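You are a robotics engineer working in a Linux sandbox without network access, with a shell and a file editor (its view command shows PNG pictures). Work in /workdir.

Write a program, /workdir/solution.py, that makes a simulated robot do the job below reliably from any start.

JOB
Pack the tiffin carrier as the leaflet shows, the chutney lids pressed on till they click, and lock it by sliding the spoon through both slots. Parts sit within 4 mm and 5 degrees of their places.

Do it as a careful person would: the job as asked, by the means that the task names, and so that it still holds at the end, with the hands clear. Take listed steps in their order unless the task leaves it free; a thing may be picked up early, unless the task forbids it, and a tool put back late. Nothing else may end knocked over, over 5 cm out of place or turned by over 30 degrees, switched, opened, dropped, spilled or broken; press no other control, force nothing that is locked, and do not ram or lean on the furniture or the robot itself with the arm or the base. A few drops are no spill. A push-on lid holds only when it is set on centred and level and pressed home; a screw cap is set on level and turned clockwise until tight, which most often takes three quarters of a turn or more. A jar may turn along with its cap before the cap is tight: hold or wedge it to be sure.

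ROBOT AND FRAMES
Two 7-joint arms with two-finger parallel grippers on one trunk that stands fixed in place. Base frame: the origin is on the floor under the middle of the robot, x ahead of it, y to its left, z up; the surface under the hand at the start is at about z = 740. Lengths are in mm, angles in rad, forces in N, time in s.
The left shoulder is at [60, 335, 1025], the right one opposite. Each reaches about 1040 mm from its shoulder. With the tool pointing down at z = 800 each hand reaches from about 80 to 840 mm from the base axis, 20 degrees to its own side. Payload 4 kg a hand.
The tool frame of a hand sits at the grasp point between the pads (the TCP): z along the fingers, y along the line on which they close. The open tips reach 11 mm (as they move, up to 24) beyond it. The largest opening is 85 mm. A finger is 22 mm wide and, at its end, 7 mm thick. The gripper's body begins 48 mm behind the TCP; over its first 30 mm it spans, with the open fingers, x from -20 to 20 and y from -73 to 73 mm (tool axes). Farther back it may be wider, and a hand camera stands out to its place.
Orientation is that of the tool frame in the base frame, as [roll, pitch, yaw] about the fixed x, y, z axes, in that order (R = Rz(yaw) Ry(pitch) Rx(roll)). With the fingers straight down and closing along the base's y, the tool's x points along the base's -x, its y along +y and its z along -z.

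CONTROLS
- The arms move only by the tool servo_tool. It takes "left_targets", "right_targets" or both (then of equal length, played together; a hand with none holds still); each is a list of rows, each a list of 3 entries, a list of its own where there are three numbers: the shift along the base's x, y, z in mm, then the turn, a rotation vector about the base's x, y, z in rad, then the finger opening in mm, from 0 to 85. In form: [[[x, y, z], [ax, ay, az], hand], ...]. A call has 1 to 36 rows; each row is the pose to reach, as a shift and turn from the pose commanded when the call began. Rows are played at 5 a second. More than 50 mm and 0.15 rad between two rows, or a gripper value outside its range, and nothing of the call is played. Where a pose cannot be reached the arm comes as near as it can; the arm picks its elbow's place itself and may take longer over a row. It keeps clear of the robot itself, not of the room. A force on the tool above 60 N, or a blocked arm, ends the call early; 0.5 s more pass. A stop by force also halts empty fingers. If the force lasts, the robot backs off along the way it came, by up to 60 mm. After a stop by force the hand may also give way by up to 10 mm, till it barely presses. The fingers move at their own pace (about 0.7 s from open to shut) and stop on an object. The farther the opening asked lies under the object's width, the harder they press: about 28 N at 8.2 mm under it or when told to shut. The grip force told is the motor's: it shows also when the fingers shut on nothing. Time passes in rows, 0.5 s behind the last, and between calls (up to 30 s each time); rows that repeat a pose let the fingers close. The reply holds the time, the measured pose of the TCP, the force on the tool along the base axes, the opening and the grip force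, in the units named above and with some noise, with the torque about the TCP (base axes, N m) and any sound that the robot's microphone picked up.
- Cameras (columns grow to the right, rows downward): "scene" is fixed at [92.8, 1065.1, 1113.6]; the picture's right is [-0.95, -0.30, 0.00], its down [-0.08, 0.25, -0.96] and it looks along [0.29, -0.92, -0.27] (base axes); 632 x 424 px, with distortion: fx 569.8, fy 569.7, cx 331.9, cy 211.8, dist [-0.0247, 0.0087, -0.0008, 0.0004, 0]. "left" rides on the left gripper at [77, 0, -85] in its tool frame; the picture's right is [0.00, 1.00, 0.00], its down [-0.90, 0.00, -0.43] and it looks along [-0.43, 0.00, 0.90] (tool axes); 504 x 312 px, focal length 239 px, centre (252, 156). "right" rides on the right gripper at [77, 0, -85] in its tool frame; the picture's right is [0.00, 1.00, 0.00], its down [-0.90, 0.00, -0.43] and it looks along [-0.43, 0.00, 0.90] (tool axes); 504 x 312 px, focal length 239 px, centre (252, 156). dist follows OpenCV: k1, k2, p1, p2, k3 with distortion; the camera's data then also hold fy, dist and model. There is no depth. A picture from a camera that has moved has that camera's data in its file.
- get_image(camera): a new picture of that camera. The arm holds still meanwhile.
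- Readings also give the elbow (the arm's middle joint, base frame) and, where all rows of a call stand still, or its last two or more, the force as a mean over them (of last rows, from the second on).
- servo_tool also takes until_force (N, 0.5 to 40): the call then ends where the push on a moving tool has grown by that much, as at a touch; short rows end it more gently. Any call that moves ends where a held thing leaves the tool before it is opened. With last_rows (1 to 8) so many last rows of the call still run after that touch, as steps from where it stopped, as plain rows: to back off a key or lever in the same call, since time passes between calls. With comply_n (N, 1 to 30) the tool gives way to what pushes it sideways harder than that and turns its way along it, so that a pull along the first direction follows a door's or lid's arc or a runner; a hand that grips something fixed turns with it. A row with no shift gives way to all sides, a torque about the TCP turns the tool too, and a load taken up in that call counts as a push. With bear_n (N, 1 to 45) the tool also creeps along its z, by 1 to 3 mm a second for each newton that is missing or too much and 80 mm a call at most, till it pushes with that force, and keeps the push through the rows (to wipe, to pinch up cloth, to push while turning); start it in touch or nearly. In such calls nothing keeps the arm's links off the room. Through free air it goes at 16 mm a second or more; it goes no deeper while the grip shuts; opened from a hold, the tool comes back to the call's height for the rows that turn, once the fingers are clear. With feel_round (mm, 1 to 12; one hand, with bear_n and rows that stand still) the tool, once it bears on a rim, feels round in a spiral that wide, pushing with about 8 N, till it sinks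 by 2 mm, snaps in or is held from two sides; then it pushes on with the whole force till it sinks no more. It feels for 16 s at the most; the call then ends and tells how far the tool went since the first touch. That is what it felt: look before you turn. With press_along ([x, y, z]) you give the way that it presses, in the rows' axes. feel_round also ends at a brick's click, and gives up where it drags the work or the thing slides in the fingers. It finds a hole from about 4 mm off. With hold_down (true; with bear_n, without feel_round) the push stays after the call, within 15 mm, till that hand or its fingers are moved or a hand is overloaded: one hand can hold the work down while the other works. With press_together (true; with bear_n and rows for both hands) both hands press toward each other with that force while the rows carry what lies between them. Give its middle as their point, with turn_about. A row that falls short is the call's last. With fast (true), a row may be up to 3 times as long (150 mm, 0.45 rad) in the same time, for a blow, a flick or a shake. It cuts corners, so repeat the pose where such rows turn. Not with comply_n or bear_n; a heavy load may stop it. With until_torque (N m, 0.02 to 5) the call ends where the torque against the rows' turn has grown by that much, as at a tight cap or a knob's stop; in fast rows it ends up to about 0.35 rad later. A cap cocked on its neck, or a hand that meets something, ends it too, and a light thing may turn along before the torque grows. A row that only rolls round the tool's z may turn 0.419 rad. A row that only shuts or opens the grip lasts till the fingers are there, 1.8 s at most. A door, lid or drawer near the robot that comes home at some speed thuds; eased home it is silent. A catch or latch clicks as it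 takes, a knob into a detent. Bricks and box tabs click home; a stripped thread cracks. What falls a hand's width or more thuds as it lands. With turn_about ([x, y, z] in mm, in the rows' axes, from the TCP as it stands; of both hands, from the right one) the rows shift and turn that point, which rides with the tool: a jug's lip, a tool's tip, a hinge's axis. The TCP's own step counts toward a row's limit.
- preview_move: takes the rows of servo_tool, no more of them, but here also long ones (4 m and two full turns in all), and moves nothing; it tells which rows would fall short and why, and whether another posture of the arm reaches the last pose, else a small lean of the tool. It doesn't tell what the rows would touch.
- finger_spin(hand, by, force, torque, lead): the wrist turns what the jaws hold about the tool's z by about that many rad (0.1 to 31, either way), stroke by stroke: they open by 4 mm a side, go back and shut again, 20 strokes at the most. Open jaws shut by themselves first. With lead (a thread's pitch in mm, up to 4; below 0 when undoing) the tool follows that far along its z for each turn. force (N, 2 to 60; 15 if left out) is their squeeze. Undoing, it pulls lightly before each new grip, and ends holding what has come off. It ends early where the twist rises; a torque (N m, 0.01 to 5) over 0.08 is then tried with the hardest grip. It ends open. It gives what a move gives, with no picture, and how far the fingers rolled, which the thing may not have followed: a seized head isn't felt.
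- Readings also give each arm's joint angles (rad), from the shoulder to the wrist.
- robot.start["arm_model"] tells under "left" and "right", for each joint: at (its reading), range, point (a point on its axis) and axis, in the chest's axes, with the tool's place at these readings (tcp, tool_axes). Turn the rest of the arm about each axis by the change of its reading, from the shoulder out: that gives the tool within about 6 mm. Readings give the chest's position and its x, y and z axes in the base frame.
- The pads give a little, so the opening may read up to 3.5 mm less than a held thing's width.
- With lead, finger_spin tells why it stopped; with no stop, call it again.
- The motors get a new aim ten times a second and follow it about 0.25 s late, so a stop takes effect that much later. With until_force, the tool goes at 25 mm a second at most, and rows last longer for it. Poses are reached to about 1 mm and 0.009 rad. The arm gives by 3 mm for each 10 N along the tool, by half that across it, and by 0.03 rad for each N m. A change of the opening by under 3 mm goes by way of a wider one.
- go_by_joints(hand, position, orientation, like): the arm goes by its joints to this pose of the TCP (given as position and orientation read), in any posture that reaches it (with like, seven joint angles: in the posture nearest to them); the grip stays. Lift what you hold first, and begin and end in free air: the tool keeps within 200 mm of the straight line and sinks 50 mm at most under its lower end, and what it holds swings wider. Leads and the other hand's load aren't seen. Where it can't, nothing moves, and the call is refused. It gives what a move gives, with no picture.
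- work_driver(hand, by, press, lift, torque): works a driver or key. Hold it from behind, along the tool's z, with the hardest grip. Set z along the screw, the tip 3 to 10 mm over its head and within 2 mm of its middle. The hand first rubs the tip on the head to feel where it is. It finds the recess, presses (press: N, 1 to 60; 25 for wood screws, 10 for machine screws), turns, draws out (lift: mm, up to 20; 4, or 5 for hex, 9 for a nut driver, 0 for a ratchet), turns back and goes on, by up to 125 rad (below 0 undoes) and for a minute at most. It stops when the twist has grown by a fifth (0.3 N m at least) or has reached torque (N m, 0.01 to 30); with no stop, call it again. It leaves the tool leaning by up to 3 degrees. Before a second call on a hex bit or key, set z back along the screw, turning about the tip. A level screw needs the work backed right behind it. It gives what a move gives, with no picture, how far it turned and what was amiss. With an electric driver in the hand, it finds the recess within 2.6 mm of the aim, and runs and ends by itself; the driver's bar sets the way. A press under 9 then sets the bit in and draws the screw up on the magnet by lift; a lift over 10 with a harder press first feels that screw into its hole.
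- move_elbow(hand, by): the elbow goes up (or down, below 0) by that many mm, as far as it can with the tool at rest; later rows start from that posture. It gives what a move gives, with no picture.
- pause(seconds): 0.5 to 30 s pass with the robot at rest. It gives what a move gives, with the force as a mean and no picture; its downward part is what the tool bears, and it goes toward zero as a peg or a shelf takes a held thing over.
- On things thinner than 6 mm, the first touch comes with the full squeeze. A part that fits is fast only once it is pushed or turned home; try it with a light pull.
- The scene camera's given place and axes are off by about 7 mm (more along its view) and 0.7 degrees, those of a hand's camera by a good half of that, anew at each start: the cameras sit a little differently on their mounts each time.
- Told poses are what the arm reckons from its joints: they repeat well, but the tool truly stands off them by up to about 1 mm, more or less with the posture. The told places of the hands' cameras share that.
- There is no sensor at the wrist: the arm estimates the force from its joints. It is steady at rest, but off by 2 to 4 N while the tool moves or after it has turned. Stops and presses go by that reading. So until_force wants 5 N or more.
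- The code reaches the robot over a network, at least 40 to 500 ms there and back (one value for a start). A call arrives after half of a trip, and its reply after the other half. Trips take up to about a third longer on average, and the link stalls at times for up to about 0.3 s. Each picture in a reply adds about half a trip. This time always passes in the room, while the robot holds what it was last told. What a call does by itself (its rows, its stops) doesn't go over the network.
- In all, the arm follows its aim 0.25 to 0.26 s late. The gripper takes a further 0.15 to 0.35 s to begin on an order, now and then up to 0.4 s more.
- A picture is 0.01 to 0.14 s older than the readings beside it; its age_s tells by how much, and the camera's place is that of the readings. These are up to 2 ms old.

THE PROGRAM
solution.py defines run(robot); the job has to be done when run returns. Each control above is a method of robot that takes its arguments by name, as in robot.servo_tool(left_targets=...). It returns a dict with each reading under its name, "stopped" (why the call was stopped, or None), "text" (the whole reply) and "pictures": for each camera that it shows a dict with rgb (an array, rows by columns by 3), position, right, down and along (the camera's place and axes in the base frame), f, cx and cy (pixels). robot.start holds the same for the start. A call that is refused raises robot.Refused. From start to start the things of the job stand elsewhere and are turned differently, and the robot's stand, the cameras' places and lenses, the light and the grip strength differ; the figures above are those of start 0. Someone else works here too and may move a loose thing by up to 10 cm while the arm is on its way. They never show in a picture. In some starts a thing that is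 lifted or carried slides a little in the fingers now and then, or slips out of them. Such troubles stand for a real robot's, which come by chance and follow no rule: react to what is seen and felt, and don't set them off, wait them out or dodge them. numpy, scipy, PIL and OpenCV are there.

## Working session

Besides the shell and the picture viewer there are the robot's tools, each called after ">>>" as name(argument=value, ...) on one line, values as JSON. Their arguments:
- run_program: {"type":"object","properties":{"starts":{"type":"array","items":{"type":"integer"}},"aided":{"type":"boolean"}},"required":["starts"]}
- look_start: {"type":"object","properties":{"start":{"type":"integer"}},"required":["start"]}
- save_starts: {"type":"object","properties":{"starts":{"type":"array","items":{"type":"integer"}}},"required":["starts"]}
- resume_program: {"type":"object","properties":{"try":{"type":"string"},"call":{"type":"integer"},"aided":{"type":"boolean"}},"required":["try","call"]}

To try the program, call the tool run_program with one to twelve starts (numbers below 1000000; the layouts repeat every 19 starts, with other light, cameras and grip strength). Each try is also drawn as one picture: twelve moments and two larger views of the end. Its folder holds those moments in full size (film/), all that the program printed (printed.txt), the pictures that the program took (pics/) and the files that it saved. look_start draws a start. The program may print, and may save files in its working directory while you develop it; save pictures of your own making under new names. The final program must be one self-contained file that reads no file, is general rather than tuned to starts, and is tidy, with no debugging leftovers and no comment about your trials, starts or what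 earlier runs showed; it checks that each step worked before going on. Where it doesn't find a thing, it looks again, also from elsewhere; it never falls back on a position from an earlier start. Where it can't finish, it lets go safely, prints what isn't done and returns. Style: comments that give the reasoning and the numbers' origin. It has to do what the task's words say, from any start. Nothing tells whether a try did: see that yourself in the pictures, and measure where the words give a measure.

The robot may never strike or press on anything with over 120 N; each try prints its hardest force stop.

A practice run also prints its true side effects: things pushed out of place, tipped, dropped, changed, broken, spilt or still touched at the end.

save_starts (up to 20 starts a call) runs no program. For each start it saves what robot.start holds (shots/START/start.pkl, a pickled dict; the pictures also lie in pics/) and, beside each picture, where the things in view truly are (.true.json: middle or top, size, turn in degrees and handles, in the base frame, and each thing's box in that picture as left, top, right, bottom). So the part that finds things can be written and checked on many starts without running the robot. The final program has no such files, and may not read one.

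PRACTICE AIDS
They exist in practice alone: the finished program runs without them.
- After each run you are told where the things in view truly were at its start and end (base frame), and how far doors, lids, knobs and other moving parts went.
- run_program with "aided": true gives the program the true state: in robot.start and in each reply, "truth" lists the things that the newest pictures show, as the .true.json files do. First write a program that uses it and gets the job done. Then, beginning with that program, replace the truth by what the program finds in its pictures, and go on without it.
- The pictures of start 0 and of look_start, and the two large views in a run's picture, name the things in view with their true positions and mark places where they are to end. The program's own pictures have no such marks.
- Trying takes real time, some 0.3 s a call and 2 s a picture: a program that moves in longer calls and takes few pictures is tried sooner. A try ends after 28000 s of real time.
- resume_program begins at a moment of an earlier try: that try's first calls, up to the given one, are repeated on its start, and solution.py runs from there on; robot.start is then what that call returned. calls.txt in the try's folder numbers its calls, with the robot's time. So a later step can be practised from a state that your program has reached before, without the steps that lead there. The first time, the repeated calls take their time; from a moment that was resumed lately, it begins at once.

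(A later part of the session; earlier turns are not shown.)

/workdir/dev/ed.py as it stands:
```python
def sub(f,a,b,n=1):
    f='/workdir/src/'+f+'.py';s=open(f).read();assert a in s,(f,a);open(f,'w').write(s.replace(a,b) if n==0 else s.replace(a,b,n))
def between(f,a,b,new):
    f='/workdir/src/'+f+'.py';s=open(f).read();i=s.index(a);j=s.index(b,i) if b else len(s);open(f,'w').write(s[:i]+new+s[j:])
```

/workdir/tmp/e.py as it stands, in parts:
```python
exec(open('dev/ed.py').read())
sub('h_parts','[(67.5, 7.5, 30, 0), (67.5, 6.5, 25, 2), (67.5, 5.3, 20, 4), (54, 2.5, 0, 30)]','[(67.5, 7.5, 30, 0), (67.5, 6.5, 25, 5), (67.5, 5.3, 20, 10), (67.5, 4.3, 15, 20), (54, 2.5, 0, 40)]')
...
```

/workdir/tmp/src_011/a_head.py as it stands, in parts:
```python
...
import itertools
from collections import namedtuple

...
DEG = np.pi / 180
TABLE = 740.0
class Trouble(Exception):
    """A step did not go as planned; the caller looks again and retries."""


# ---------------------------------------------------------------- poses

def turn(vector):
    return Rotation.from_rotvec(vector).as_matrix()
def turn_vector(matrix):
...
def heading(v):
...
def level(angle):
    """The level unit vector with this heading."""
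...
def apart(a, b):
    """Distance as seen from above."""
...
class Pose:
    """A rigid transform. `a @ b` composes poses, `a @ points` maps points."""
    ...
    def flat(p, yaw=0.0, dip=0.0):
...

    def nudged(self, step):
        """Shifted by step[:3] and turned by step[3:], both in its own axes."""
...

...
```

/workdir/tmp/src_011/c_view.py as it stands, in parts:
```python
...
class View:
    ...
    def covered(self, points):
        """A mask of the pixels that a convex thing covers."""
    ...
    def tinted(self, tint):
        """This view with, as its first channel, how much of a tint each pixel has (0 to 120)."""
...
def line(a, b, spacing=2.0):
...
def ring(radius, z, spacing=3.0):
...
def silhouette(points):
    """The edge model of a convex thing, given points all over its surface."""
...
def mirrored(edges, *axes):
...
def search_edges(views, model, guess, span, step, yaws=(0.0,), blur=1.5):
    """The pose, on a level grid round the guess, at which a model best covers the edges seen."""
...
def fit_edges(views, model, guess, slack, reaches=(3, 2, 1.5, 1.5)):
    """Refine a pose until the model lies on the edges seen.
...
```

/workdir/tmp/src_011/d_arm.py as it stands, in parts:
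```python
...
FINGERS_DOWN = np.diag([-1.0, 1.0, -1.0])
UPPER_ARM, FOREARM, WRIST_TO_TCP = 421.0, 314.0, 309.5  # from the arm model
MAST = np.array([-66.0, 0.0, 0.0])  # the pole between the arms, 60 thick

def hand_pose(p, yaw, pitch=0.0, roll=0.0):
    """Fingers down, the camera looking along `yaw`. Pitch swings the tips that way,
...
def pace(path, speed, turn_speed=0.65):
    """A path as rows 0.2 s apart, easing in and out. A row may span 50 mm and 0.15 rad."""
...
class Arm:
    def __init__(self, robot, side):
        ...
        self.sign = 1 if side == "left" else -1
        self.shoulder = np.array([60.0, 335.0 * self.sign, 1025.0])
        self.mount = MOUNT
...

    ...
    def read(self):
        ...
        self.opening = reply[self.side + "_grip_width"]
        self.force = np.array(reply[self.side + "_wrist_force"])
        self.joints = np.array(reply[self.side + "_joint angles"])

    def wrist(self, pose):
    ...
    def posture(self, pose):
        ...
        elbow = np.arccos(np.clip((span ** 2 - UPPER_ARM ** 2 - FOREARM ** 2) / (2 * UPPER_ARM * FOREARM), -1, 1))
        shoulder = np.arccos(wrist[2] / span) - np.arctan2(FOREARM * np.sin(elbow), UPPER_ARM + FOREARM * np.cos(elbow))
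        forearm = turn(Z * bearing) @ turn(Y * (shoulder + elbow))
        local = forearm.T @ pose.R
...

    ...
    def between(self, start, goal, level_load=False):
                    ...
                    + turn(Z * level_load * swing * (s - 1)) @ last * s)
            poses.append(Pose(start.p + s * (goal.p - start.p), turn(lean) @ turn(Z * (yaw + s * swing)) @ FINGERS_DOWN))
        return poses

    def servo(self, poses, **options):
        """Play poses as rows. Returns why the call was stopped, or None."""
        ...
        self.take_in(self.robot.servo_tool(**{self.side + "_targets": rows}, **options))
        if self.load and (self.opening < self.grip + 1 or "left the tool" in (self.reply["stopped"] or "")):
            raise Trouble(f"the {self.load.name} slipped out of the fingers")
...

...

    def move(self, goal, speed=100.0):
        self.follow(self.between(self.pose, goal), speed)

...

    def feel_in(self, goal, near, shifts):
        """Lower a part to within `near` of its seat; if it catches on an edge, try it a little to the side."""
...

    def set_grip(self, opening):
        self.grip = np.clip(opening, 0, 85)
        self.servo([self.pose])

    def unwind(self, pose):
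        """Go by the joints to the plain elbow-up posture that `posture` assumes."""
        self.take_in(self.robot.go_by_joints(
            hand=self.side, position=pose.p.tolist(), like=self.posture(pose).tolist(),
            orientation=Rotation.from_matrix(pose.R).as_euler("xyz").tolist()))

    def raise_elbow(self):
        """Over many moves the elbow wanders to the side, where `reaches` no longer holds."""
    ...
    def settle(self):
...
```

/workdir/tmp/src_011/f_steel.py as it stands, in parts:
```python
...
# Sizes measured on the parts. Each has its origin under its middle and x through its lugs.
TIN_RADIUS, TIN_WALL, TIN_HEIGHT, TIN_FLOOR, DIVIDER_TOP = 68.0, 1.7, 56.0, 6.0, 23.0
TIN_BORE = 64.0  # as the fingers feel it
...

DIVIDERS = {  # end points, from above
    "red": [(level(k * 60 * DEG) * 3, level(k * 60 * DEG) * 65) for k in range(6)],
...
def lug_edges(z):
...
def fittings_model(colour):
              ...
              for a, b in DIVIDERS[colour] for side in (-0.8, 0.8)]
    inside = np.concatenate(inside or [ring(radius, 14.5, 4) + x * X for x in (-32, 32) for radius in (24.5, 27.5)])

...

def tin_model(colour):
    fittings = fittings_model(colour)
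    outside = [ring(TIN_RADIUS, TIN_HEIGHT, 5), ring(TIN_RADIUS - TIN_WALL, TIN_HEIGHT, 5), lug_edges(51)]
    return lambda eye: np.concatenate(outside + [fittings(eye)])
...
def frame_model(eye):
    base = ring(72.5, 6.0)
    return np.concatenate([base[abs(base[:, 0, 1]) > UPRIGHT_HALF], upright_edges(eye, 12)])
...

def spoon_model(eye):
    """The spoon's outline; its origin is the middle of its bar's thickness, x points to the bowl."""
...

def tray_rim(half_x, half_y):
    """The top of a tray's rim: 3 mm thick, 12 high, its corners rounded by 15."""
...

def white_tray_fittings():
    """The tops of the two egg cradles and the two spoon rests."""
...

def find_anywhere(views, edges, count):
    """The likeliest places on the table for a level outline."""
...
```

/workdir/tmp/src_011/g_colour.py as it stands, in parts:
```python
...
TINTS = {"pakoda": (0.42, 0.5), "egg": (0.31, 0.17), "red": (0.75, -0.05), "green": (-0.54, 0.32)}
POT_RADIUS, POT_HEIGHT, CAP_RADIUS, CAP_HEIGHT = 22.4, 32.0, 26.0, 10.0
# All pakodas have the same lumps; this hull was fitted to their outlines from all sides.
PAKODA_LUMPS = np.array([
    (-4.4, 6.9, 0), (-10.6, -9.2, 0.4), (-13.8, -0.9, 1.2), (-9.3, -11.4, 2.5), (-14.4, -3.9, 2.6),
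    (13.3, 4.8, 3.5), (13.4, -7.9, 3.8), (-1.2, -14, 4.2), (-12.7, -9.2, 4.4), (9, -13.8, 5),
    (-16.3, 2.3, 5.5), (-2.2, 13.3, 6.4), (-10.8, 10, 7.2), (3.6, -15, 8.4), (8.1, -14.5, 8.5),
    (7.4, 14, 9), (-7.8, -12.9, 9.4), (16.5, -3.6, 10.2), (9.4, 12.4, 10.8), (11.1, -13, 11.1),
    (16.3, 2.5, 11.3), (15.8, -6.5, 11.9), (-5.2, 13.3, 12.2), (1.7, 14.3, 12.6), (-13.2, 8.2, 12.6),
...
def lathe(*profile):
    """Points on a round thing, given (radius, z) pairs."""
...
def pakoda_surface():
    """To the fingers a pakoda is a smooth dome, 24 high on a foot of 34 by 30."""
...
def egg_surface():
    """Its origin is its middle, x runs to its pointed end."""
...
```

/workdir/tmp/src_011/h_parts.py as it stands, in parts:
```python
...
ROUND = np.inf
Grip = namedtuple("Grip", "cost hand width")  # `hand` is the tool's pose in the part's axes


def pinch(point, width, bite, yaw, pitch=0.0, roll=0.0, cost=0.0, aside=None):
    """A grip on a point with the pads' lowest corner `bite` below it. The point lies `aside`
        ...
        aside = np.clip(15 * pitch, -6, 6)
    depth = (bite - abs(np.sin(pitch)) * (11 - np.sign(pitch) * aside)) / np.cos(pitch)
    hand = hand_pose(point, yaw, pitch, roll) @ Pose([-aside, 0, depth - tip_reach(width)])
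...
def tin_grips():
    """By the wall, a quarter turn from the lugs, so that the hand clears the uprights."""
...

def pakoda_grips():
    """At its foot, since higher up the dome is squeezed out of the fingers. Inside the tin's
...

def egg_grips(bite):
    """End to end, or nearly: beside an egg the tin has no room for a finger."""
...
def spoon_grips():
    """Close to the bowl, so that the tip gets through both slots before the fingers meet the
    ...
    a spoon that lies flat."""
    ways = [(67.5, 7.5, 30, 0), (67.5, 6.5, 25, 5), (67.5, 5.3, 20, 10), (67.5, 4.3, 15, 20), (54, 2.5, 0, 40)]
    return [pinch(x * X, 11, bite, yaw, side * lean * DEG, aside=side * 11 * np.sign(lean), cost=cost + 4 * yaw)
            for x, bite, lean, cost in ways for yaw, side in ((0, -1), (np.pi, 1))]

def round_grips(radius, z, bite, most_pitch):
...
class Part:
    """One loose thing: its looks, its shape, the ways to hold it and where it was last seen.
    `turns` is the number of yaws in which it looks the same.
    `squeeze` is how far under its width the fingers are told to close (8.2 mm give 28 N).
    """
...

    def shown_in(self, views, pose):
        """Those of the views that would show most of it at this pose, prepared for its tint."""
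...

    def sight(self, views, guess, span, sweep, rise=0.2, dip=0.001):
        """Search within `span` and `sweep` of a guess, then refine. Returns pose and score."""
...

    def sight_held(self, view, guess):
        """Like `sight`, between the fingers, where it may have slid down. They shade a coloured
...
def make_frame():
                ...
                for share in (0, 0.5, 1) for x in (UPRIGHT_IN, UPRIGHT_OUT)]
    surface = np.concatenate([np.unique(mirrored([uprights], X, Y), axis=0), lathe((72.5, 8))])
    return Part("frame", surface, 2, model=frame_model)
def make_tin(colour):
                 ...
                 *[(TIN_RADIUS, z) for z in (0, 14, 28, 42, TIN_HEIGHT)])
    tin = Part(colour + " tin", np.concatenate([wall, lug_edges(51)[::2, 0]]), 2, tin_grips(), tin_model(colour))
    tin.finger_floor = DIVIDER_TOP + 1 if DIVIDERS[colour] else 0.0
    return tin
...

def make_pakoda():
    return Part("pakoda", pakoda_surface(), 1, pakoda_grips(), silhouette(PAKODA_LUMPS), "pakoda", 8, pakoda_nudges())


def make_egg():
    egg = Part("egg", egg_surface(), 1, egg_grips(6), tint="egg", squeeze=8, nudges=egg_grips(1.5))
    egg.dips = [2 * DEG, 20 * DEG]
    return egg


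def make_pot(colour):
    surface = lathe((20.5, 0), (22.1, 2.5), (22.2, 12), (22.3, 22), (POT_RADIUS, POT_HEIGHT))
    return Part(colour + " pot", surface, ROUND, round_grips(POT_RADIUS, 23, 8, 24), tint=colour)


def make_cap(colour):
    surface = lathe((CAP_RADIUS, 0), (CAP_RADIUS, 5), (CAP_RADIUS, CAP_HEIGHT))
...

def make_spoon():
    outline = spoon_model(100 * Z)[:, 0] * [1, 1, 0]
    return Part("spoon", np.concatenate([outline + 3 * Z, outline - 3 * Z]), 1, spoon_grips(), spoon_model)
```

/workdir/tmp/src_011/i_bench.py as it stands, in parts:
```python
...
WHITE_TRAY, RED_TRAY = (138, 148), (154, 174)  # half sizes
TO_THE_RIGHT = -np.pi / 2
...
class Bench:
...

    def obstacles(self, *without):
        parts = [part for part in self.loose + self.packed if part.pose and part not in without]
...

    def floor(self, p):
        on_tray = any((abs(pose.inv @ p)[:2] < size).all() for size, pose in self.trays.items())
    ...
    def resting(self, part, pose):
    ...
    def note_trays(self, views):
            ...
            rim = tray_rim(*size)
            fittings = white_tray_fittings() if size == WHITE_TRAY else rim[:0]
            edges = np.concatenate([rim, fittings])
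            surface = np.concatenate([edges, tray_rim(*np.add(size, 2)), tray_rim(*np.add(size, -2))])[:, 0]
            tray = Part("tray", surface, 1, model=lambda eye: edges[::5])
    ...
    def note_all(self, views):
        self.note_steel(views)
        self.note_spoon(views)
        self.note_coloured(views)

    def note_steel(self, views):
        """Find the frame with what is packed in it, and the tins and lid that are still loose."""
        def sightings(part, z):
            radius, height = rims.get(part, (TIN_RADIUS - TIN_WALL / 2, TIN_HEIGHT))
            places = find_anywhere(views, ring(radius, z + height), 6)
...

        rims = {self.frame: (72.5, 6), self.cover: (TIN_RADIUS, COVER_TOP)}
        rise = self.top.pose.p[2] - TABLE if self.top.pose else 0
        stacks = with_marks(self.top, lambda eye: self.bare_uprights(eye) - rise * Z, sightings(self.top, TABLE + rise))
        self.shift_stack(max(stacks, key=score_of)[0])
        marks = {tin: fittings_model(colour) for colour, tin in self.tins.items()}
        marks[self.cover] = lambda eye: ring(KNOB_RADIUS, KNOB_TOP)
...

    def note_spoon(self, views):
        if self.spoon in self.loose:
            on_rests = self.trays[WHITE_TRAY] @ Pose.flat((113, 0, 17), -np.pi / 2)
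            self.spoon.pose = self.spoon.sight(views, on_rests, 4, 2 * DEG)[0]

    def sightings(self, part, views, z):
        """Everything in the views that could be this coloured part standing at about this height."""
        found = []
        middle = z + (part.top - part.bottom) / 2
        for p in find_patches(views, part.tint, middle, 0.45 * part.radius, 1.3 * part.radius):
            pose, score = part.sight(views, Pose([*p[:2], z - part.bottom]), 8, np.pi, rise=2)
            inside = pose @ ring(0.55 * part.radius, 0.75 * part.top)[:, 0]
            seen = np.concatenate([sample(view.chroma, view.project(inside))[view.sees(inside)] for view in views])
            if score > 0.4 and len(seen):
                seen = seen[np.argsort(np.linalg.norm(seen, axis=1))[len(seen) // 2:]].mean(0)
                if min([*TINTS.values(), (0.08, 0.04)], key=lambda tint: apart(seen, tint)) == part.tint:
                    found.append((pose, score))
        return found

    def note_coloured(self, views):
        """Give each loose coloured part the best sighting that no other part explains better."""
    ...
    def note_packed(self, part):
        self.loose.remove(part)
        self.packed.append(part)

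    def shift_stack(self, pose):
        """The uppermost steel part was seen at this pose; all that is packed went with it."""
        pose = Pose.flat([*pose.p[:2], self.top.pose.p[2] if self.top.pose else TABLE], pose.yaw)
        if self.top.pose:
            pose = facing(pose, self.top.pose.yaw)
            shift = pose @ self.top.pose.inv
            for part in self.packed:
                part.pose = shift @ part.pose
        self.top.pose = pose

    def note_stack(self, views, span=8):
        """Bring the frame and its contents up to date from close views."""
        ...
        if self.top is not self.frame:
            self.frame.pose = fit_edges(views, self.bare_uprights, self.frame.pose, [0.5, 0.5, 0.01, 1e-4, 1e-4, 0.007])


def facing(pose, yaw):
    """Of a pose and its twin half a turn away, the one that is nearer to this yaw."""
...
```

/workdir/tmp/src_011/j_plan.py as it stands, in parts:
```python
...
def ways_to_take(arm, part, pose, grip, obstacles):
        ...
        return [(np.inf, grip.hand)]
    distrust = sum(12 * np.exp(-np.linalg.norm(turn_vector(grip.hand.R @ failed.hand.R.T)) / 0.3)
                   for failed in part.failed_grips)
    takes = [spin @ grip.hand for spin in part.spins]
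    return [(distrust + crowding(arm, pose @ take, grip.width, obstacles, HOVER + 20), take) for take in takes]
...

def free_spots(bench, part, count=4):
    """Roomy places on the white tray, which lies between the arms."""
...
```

View /workdir/start0/pics/000_scene.png

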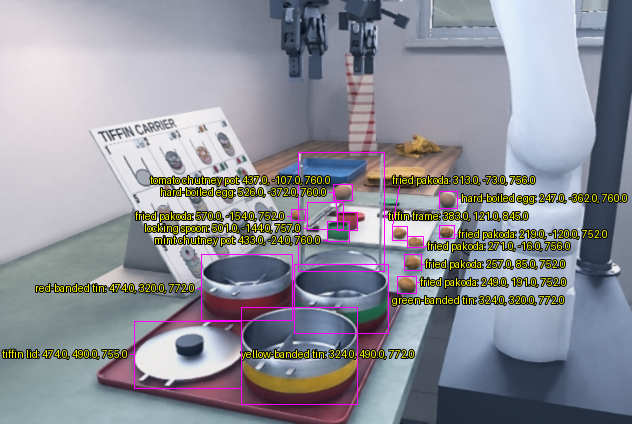

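```bash
cd /workdir && cat > tmp/e1.py <<'EOF'
exec(open('dev/ed.py').read())
# ---- a_head
sub('a_head','from collections import namedtuple','from collections import Counter, namedtuple')
sub('a_head','''the caller looks again and retries."""
''','''the caller looks again and retries."""


class Slipped(Trouble):
    """The held part has left the fingers."""
''')
sub('a_head','''    def nudged(self, step):''','''    def at_height(self, z):
        return Pose([*self.p[:2], z], self.R)

    def nudged(self, step):''')
# ---- d_arm
sub('d_arm','''MAST = np''','''RIGHT_SHOULDER = np.array([60.0, -335.0, 1025.0])
MAST = np''')
sub('d_arm','np.array([60.0, 335.0 * self.sign, 1025.0])','RIGHT_SHOULDER * [1, -self.sign, 1]')
sub('d_arm','''        self.force = np.array(reply[self.side + "_wrist_force"])
        self.joints = np.array(reply[self.side + "_joint angles"])
''','''        self.squeeze = reply[self.side + "_gripper_force"]
        self.joints = np.array(reply[self.side + "_joint angles"])

    def is_at(self, pose):
        miss = pose.inv @ self.pose
        return np.linalg.norm(miss.p) < 5 and np.linalg.norm(turn_vector(miss.R)) < 0.04

    def is_holding(self):
        return self.squeeze > 2 and self.opening > 2

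    def unload(self):
        """Note that the load is left where the hand has it now, and return it."""
        part = self.load
        part.pose = self.pose @ self.held
        self.load = self.held = None
        return part
''')
between('d_arm','        if self.load and (self.opening < self.grip','    def move(self','''        if self.load and (not self.is_holding() or "left the tool" in (self.reply["stopped"] or "")):
            raise Slipped(f"the {self.unload().name} slipped out of the fingers")
        return self.reply["stopped"]

    def follow(self, path, speed):
        """Go through free air; anything that keeps the hand from its goal is Trouble."""
        poses = pace(path, speed)
        for first in range(0, len(poses), 36):
            leg = poses[first:first + 36]
            stopped = self.servo(leg)
            # Rows count from the commanded pose, which after a touch is not the measured one.
            if not stopped and not self.is_at(leg[-1]):
                self.settle()
                stopped = self.servo(pace([self.pose, leg[-1]], 60)[:36])
            if stopped or not self.is_at(leg[-1]):
                raise Trouble(f"the {self.side} hand did not get there: {stopped or 'it fell short'}")

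''')
between('d_arm','    def feel_in(self','    def unwind','''    def set_grip(self, opening):
        self.grip = np.clip(opening, 0, 85)
        self.servo([self.pose])

    def close_on(self, width, force):
        """Close on a thing with about this force: each mm asked under its width gives about 3 N."""
        self.set_grip(width - force / 3)
        if self.squeeze < force / 2:
            self.set_grip(self.grip - 3.1)  # a smaller step would go by way of a wider opening

''')
sub('d_arm','''        shoulder = np.arccos(wrist[2] / span) - np.arctan2(FOREARM * np.sin(elbow), UPPER_ARM + FOREARM * np.cos(elbow))
''','''        shoulder = np.arccos(wrist[2] / span) - heading(UPPER_ARM * X + FOREARM * level(elbow))
''')
sub('d_arm','''            poses.append(Pose(start.p + s * (goal.p - start.p), turn(lean) @ turn(Z * (yaw + s * swing)) @ FINGERS_DOWN))
''','''            poses.append(Pose(start.p + s * (goal.p - start.p), turn(lean)) @ hand_pose((0, 0, 0), yaw + s * swing))
''')
# ---- f_steel
between('f_steel','TIN_RADIUS, TIN_WALL','DIVIDERS = ','''TIN_RADIUS, TIN_HEIGHT, TIN_FLOOR, DIVIDER_TOP, LUG_TOP = 68.0, 56.0, 6.0, 20.5, 49.0
RIM_RADIUS, RIM_Z = 67.0, 55.0  # a tin's rim as it is seen
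TIN_BORE = 64.0  # as the fingers feel it
FRAME_RADIUS, FRAME_FLOOR, STACK_PITCH = 72.5, 6.0, 52.0
KNOB_RADIUS, KNOB_TOP, COVER_TOP = 17.5, 22.0, 6.0
UPRIGHT_IN, UPRIGHT_OUT, UPRIGHT_HALF, UPRIGHT_TOP = 70.0, 73.0, 13.0, 210.0
SLOT_Z, SLOT_HALF_WIDTH, SLOT_HALF_HEIGHT = 189.5, 8.0, 3.75
SPOON_TIP, BAR_HALF_WIDTH, BAR_HALF_HEIGHT = -112.5, 5.5, 1.5
BOWL_X, BOWL_LENGTH, BOWL_WIDTH, BOWL_DEPTH = 89.5, 46.0, 32.0, 6.5
TRAY, REST_TOP = TABLE + 4.0, 18.0

''')
sub('f_steel','ring(radius, 14.5, 4)','ring(radius, 13.5, 4)')
sub('f_steel','outside = [ring(TIN_RADIUS, TIN_HEIGHT, 5), ring(TIN_RADIUS - TIN_WALL, TIN_HEIGHT, 5), lug_edges(51)]','outside = [ring(RIM_RADIUS + 0.7, RIM_Z, 5), ring(RIM_RADIUS - 0.8, RIM_Z, 5), lug_edges(LUG_TOP)]')
sub('f_steel','base = ring(72.5, 6.0)','base = ring(FRAME_RADIUS, FRAME_FLOOR)')
between('f_steel','def spoon_model','def tray_rim','''def bowl_rim():
    """The outline of the spoon's bowl, round its own middle."""
    rim = ring(20, 0, 1.5) * [BOWL_LENGTH / 40, BOWL_WIDTH / 40, 1]
    return rim[rim[:, 0, 0] > -20]


def spoon_model(eye):
    """The spoon's outline; its origin is the middle of its bar's thickness, x points to the bowl."""
    shoulder, corner = (SPOON_TIP + 8, BAR_HALF_WIDTH, 0), (SPOON_TIP, 3, 0)
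    bar = mirrored([line(shoulder, (BOWL_X - BOWL_LENGTH / 2, BAR_HALF_WIDTH, 0), 5), line(corner, shoulder),
                    line(SPOON_TIP * X, corner, 1)], Y)
    # The outline follows the bar's lower edge on the camera's side, else its upper edge.
    bar[..., 2] = np.where(bar[..., 1] * (eye[1] - bar[..., 1]) > 0, -BAR_HALF_HEIGHT, BAR_HALF_HEIGHT)
    return np.concatenate([bar, bowl_rim() + BOWL_X * X])


''')
between('f_steel','def white_tray_fittings','def find_anywhere','''def egg_cradles():
    """The tops of the two cradles on the white tray."""
    cradle = mirrored([line((x, 13, 15), (x, 33, 15)) for x in (23, 26)]
                      + [line((0, y, 15), (26, y, 15)) for y in (30, 33)], X, Y)
    return np.concatenate([cradle + [x, -95, 0] for x in (-91.5, -21.5)])


def spoon_rests():
    """The tops of the two blocks on the white tray."""
    rest = mirrored([line((0, 4, 0), (14, 4, 0)), line((14, 0, 0), (14, 4, 0))], X, Y)
    return np.concatenate([rest + [113, y, REST_TOP] for y in (-45, 83)])


''')
sub('g_colour','POT_RADIUS, POT_HEIGHT, CAP_RADIUS, CAP_HEIGHT = 22.4, 32.0, 26.0, 10.0','POT_RADIUS, POT_HEIGHT, CAP_RADIUS, CAP_HEIGHT, CAP_SEAT = 22.4, 32.0, 26.0, 10.0, 24.5')
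# ---- h_parts
sub('h_parts','''Grip = namedtuple''','''FINGER_FLOOR = DIVIDER_TOP + 1  # how deep the fingers may go in a tin with dividers
SHOVE_PLAY = 3.5  # the gap between a pad and a pakoda before it is pushed
Grip = namedtuple''')
between('h_parts','def pakoda_grips','def egg_grips','''def dome_pinch(edge, yaw, pitch, aside, cost, play=0.0):
    """A grip on a pakoda with the pads' lower edges, which pass its middle `edge` above its foot."""
    across, along = np.hypot(15 * np.cos(yaw), 17 * np.sin(yaw)), np.hypot(17 * np.cos(yaw), 15 * np.sin(yaw))
    half = across * np.sqrt(1 - edge ** 2 / (24 ** 2 + (along * np.tan(pitch)) ** 2))
    return pinch(edge * Z, 2 * (half + play), corner_drop(pitch, aside), yaw, pitch, cost=cost, aside=aside)


def pakoda_grips():
    """As high as will hold, since the dividers stop the fingers and it drops the rest of the way;
    above 11 mm the dome is squeezed out. Inside the tin's wall the fingers only fit across its
    short side, or nearly; the other grips are for setting it aside."""
    skews = [(skew, 7, range(-6, 7, 3)) for skew in angles(15, 5)]
    skews += [(skew * DEG, 14, [0]) for skew in (-75, -60, -45, -30, 30, 45, 60, 75, 90)]
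    return [dome_pinch(10.5 - lower - 7 * max(0, abs(pitch) - 15 * DEG), side + skew, pitch, aside,
                       min(3, (skew / (8 * DEG)) ** 2) + (aside / 5) ** 2)
            for side in (0, np.pi) for lower in (0, 2.5) for skew, step, asides in skews
            for pitch in angles(42, step) for aside in asides]


def pakoda_shoves():
    """Only its crown stands above the dividers, and that is too round to pinch. So a pad pushes
    it, along y: the fingers stand astride of it, or shut behind it."""
    crown = FINGER_FLOOR - TIN_FLOOR
    astride = [dome_pinch(crown + corner_drop(pitch, aside), yaw, pitch, aside, (aside / 5) ** 2, SHOVE_PLAY)
               for yaw in (0, np.pi) for pitch in angles(21, 7) for aside in range(-6, 7, 3)]
    return astride + [pinch((0, -11 - SHOVE_PLAY - 13, crown), 0, 0, yaw, cost=2) for yaw in angles(90, 180)]


''')
sub('h_parts','''def pinch(point''','''def corner_drop(pitch, aside):
    """How far a leaning pad's lowest corner lies below a point on its lower edge."""
    return abs(np.sin(pitch)) * (11 - np.sign(pitch) * aside)


def pinch(point''')
sub('h_parts','(bite - abs(np.sin(pitch)) * (11 - np.sign(pitch) * aside)) / np.cos(pitch)','(bite - corner_drop(pitch, aside)) / np.cos(pitch)')
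sub('h_parts','''    ways = [(67.5, 7.5, 30, 0), (67.5, 6.5, 25, 5), (67.5, 5.3, 20, 10), (67.5, 4.3, 15, 20), (54, 2.5, 0, 40)]
    return [pinch(x * X, 11, bite, yaw, side * lean * DEG, aside=side * 11 * np.sign(lean), cost=cost + 4 * yaw)
''','''    ways = [(67.5, 8, 30, 0), (67.5, 7, 25, 5), (67.5, 6, 20, 10), (67.5, 4.8, 15, 20), (54, 3, 0, 40)]
    return [pinch(x * X, 2 * BAR_HALF_WIDTH, bite, yaw, side * lean * DEG,
                  aside=side * 11 * np.sign(lean), cost=cost + 4 * yaw)
''')
between('h_parts','    `squeeze` is how far','    def shown_in','''    `squeeze` is the force to hold it with; `nudges` are the ways to shift it within a tin.
    """

    def __init__(self, name, surface, turns, grips=(), model=None, tint=None, squeeze=30.0, nudges=()):
        self.name, self.surface, self.turns, self.squeeze = name, surface, turns, squeeze
        self.model, self.tint = model or silhouette(surface), TINTS.get(tint)
        self.grips, self.nudges = (sorted(ways, key=lambda grip: grip.cost) for ways in (grips, nudges or grips))
        self.spins = [Pose.flat((0, 0, 0), yaw) for yaw in (angles(180, 15)[1:] if turns == ROUND else [0])]
        self.radius = apart(surface, 0).max()
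        self.bottom, self.top = surface[:, 2].min(), surface[:, 2].max()
        self.least_score = 0.4 if tint else 0.15
        self.finger_floor = 0.0  # of a tin: how deep the fingers may go in it
        self.failed_grips = []
        self.pose = None

''')
between('h_parts','    def sight(self','    def sight_held','''    def sight(self, views, guess, span, sweep, rise=0.2):
        """Search within `span` and `sweep` of a guess, then refine. Returns pose and score."""
        views = self.shown_in(views, guess)
        if not views:
            return guess, 0.0
        step = 2.0
        sweep = min(sweep, np.pi / self.turns)
        yaws = np.linspace(-sweep, sweep, 1 + 2 * int(np.ceil(sweep * self.radius / (1.6 * step))))
        pose = search_edges(views, self.model, guess, span, step, yaws)[0]
        return self.refine(views, pose, [4, 4, rise, 0.001, 0.001, 0.001 if self.turns == ROUND else 0.1])

    def refine(self, views, guess, slack):
        pose = fit_edges(views, self.model, guess, slack)
        return pose, search_edges(views, self.model, pose, 0, 1.0, blur=1.0)[1]

    def sight_leaning(self, view, pose, score):
        """A steel part that was dropped may lean on something. Improve on a level sighting, if so."""
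        leaning = pose
        for _ in range(2):
            leaning, better = self.refine([view], leaning, [3, 3, 8, 0.15, 0.15, 0.03])
        if better > score + 0.03 and leaning.tilt > 3 * DEG and leaning.p[2] > pose.p[2] + 1:
            return leaning, better
        return pose, score

    def colouring(self, view, pose):
        """How much of its tint shows where it would be at this pose, from 0 to 1."""
        inside = view.covered(pose @ self.surface) & view.clear > 0
        return view.tinted(self.tint).rgb[inside, 0].sum() / 120 / max(1, inside.sum())

''')
sub('h_parts','lathe((72.5, 8))','lathe((FRAME_RADIUS, 8))')
sub('h_parts','''lug_edges(51)[::2, 0]]), 2, tin_grips(), tin_model(colour))
    tin.finger_floor = DIVIDER_TOP + 1 if''','''lug_edges(LUG_TOP)[::2, 0]]), 2, tin_grips(), tin_model(colour))
    tin.finger_floor = FINGER_FLOOR if''')
between('h_parts','def make_pakoda','def make_cap','''def make_pakoda():
    """Food gets half the squeeze that steel does, so as not to crush it."""
    return Part("pakoda", pakoda_surface(), 1, pakoda_grips(), silhouette(PAKODA_LUMPS), "pakoda", 14, pakoda_shoves())


def make_egg():
    return Part("egg", egg_surface(), 1, egg_grips(6), tint="egg", squeeze=14, nudges=egg_grips(2))


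def make_pot(colour):
    surface = lathe((20.5, 0), (22.1, 2.5), (22.2, 12), (22.3, 22), (POT_RADIUS, POT_HEIGHT))
    return Part(colour + " pot", surface, ROUND, round_grips(POT_RADIUS, 23, 8, 24), tint=colour, squeeze=18)


''')
between('h_parts','def make_spoon',None,'''def make_spoon():
    surface = np.concatenate([spoon_model(100 * Z)[:, 0], lathe((8, -BOWL_DEPTH)) + BOWL_X * X])
    return Part("spoon", surface, 1, spoon_grips(), spoon_model)


''')
# ---- i_bench
between('i_bench','    def obstacles(self','    def floor','''    def obstacles(self, without):
        """Points on all things but one. The spoon's grips are made to fit beside its rests."""
        points = [part.pose @ part.surface for part in self.loose + self.packed if part.pose and part is not without]
        if self.trays and without is not self.spoon:
            points.append(self.trays[WHITE_TRAY] @ spoon_rests()[:, 0])
        return np.concatenate([self.fixed] + points)

''')
sub('i_bench','''            fittings = white_tray_fittings() if size == WHITE_TRAY else rim[:0]
            edges = np.concatenate([rim, fittings])
''','''            edges = np.concatenate([rim, egg_cradles()]) if size == WHITE_TRAY else rim
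''')
sub('i_bench','(TIN_RADIUS - TIN_WALL / 2, TIN_HEIGHT)','(RIM_RADIUS, RIM_Z)')
sub('i_bench','{self.frame: (72.5, 6),','{self.frame: (FRAME_RADIUS, FRAME_FLOOR),')
sub('i_bench','''        self.shift_stack(max(stacks, key=score_of)[0])
''','''        pose, score = max(stacks, key=score_of)
        if score < 2 * self.top.least_score:
            raise Trouble("the frame is not to be seen")
        self.shift_stack(pose)
''')
between('i_bench','    def note_spoon','    def sightings(self','''    def note_spoon(self, views):
        """The spoon lies on its rests, unless it shows clearly better somewhere else."""
        def from_bowl(eye):
            return spoon_model(eye + BOWL_X * X) - BOWL_X * X

        spoon = self.spoon
        on_rests = self.trays[WHITE_TRAY] @ Pose.flat((113, 0, REST_TOP + BAR_HALF_HEIGHT), TO_THE_RIGHT)
        pose, score = spoon.sight(views, on_rests, 4, 2 * DEG)
        found = [(pose, score + 0.1)]
        for yaw in angles(180, 20)[1:]:
            bowl = Pose.flat((TRAY + BOWL_DEPTH) * Z, yaw)
            for p in find_anywhere(views, bowl @ bowl_rim(), 3):
                shown = spoon.shown_in(views, bowl @ Pose(-BOWL_X * X) + p)
                if shown:
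                    guess = search_edges(shown, from_bowl, bowl + p, 2, 2, angles(14, 1))[0] @ Pose(-BOWL_X * X)
                    found.append(spoon.sight(views, self.resting(spoon, guess), 2, 0.0))
        spoon.pose = max(found, key=score_of)[0]

''')
sub('i_bench','''        self.note_spoon(views)
        self.note_coloured(views)
''','''        self.note_coloured(views)
        if self.spoon in self.loose:
            self.note_spoon(views)
''')
sub('i_bench','''        self.packed.append(part)
''','''        self.packed.append(part)

    def note_lost(self, part):
        self.packed.remove(part)
        self.loose.append(part)
        part.pose = None
''')
sub('i_bench','''                part.pose = shift @ part.pose
        self.top.pose = pose
''','''                part.pose = shift @ part.pose
        else:  # the frame's x, the leaflet's right, is where the spoon goes in
            self.top.pose = facing(pose, heading(RIGHT_SHOULDER - pose.p))
''')
sub('i_bench','''            self.frame.pose = fit_edges(views, self.bare_uprights, self.frame.pose, [0.5, 0.5, 0.01, 1e-4, 1e-4, 0.007])
''','''            slack = [0.5, 0.5, 0.01, 1e-4, 1e-4, 0.007]
            self.frame.pose = fit_edges(views, self.bare_uprights, self.frame.pose, slack)
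''')
# ---- j_plan
sub('j_plan','''    distrust = sum(12 * np.exp(-np.linalg.norm(turn_vector(grip.hand.R @ failed.hand.R.T)) / 0.3)
                   for failed in part.failed_grips)
''','''    changes = [failed.hand.inv @ grip.hand for failed in part.failed_grips]
    distrust = sum(12 * np.exp(-np.linalg.norm(turn_vector(change.R)) / 0.3 - abs(change.p[2]) / 3)
                   for change in changes)
''')
sub('j_plan','''def free_spots''','''def plan_shove(arms, part, place, obstacles):
    """The easiest way to push a pakoda toward its place, if need be at an angle."""
    way = (place.p - part.pose.p) * [1, 1, 0]
    obstacles, plans = nearby(obstacles, place.p), []
    for arm, veer, grip in itertools.product(arms, angles(49, 7), part.nudges):
        ahead = level(heading(way) + veer)
        start = Pose.flat(part.pose.p, heading(ahead) - np.pi / 2) @ grip.hand
        stroke = ahead * (way @ ahead + SHOVE_PLAY)
        cost = sum(crowding(arm, hand, grip.width - 4, obstacles, UPRIGHT_TOP) for hand in (start, start + stroke))
        plans.append(Plan(cost / 2 + grip.cost + (veer / (10 * DEG)) ** 2, arm, grip,
                          part.pose.inv @ start, part.pose + stroke))
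    return min(plans, key=lambda plan: plan.cost)


def free_spots''')
EOF
python tmp/e1.py && echo ok; grep -h "  grip" runs/011_start{0,1,5}/log.txt | awk '{print $4,$5,$6,$7}' | head -60 | tr '\n' ';'
```

```text
ok
21.0 -> 20.4 0.0;-6.0 -> 4.0 25.3;16.0 -> 15.9 0.1;21.0 -> 21.2 0.0;-6.0 -> 4.0 25.2;16.0 -> 15.9 0.1;21.0 -> 21.6 0.1;-6.0 -> 4.0 24.8;16.0 -> 15.9 0.0;52.0 -> 52.0 0.1;25.0 -> 35.2 25.6;47.2 -> 47.2 0.0;18.0 -> 17.6 0.1;1.0 -> 10.8 27.7;44.0 -> 44.0 0.1;46.0 -> 46.0 0.0;27.0 -> 32.0 10.5;46.0 -> 46.0 0.0;21.0 -> 21.6 0.0;-6.0 -> 4.0 36.9;16.0 -> 16.0 0.2;21.0 -> 20.4 0.1;-6.0 -> 4.0 36.4;16.0 -> 16.0 0.0;69.6 -> 70.5 0.1;44.6 -> 52.4 39.0;59.4 -> 59.1 0.0;59.6 -> 60.5 0.1;46.6 -> 52.0 22.4;59.6 -> 60.1 0.1;69.6 -> 69.9 0.1;44.6 -> 52.4 37.3;59.4 -> 60.1 0.1;21.0 -> 21.2 0.0;-6.0 -> 4.0 36.9;16.0 -> 16.0 0.1;52.0 -> 52.4 0.1;25.0 -> 35.2 35.2;47.2 -> 46.8 0.1;19.3 -> 19.6 0.1;1.0 -> 10.8 39.7;44.0 -> 43.9 0.0;46.0 -> 46.4 0.1;27.0 -> 27.2 0.0;46.0 -> 46.4 0.1;46.0 -> 46.4 0.0;27.0 -> 27.2 0.1;46.0 -> 46.4 0.0;46.0 -> 46.4 0.1;27.0 -> 27.2 0.0;46.0 -> 46.4 0.1;46.0 -> 46.4 0.0;27.0 -> 27.2 0.0;46.0 -> 46.4 0.0;50.4 -> 50.4 0.1;46.0 -> 46.0 0.0;27.0 -> 26.8 0.0;46.0 -> 46.0 0.1;46.0 -> 46.0 0.1;27.0 -> 26.8 0.1;
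```

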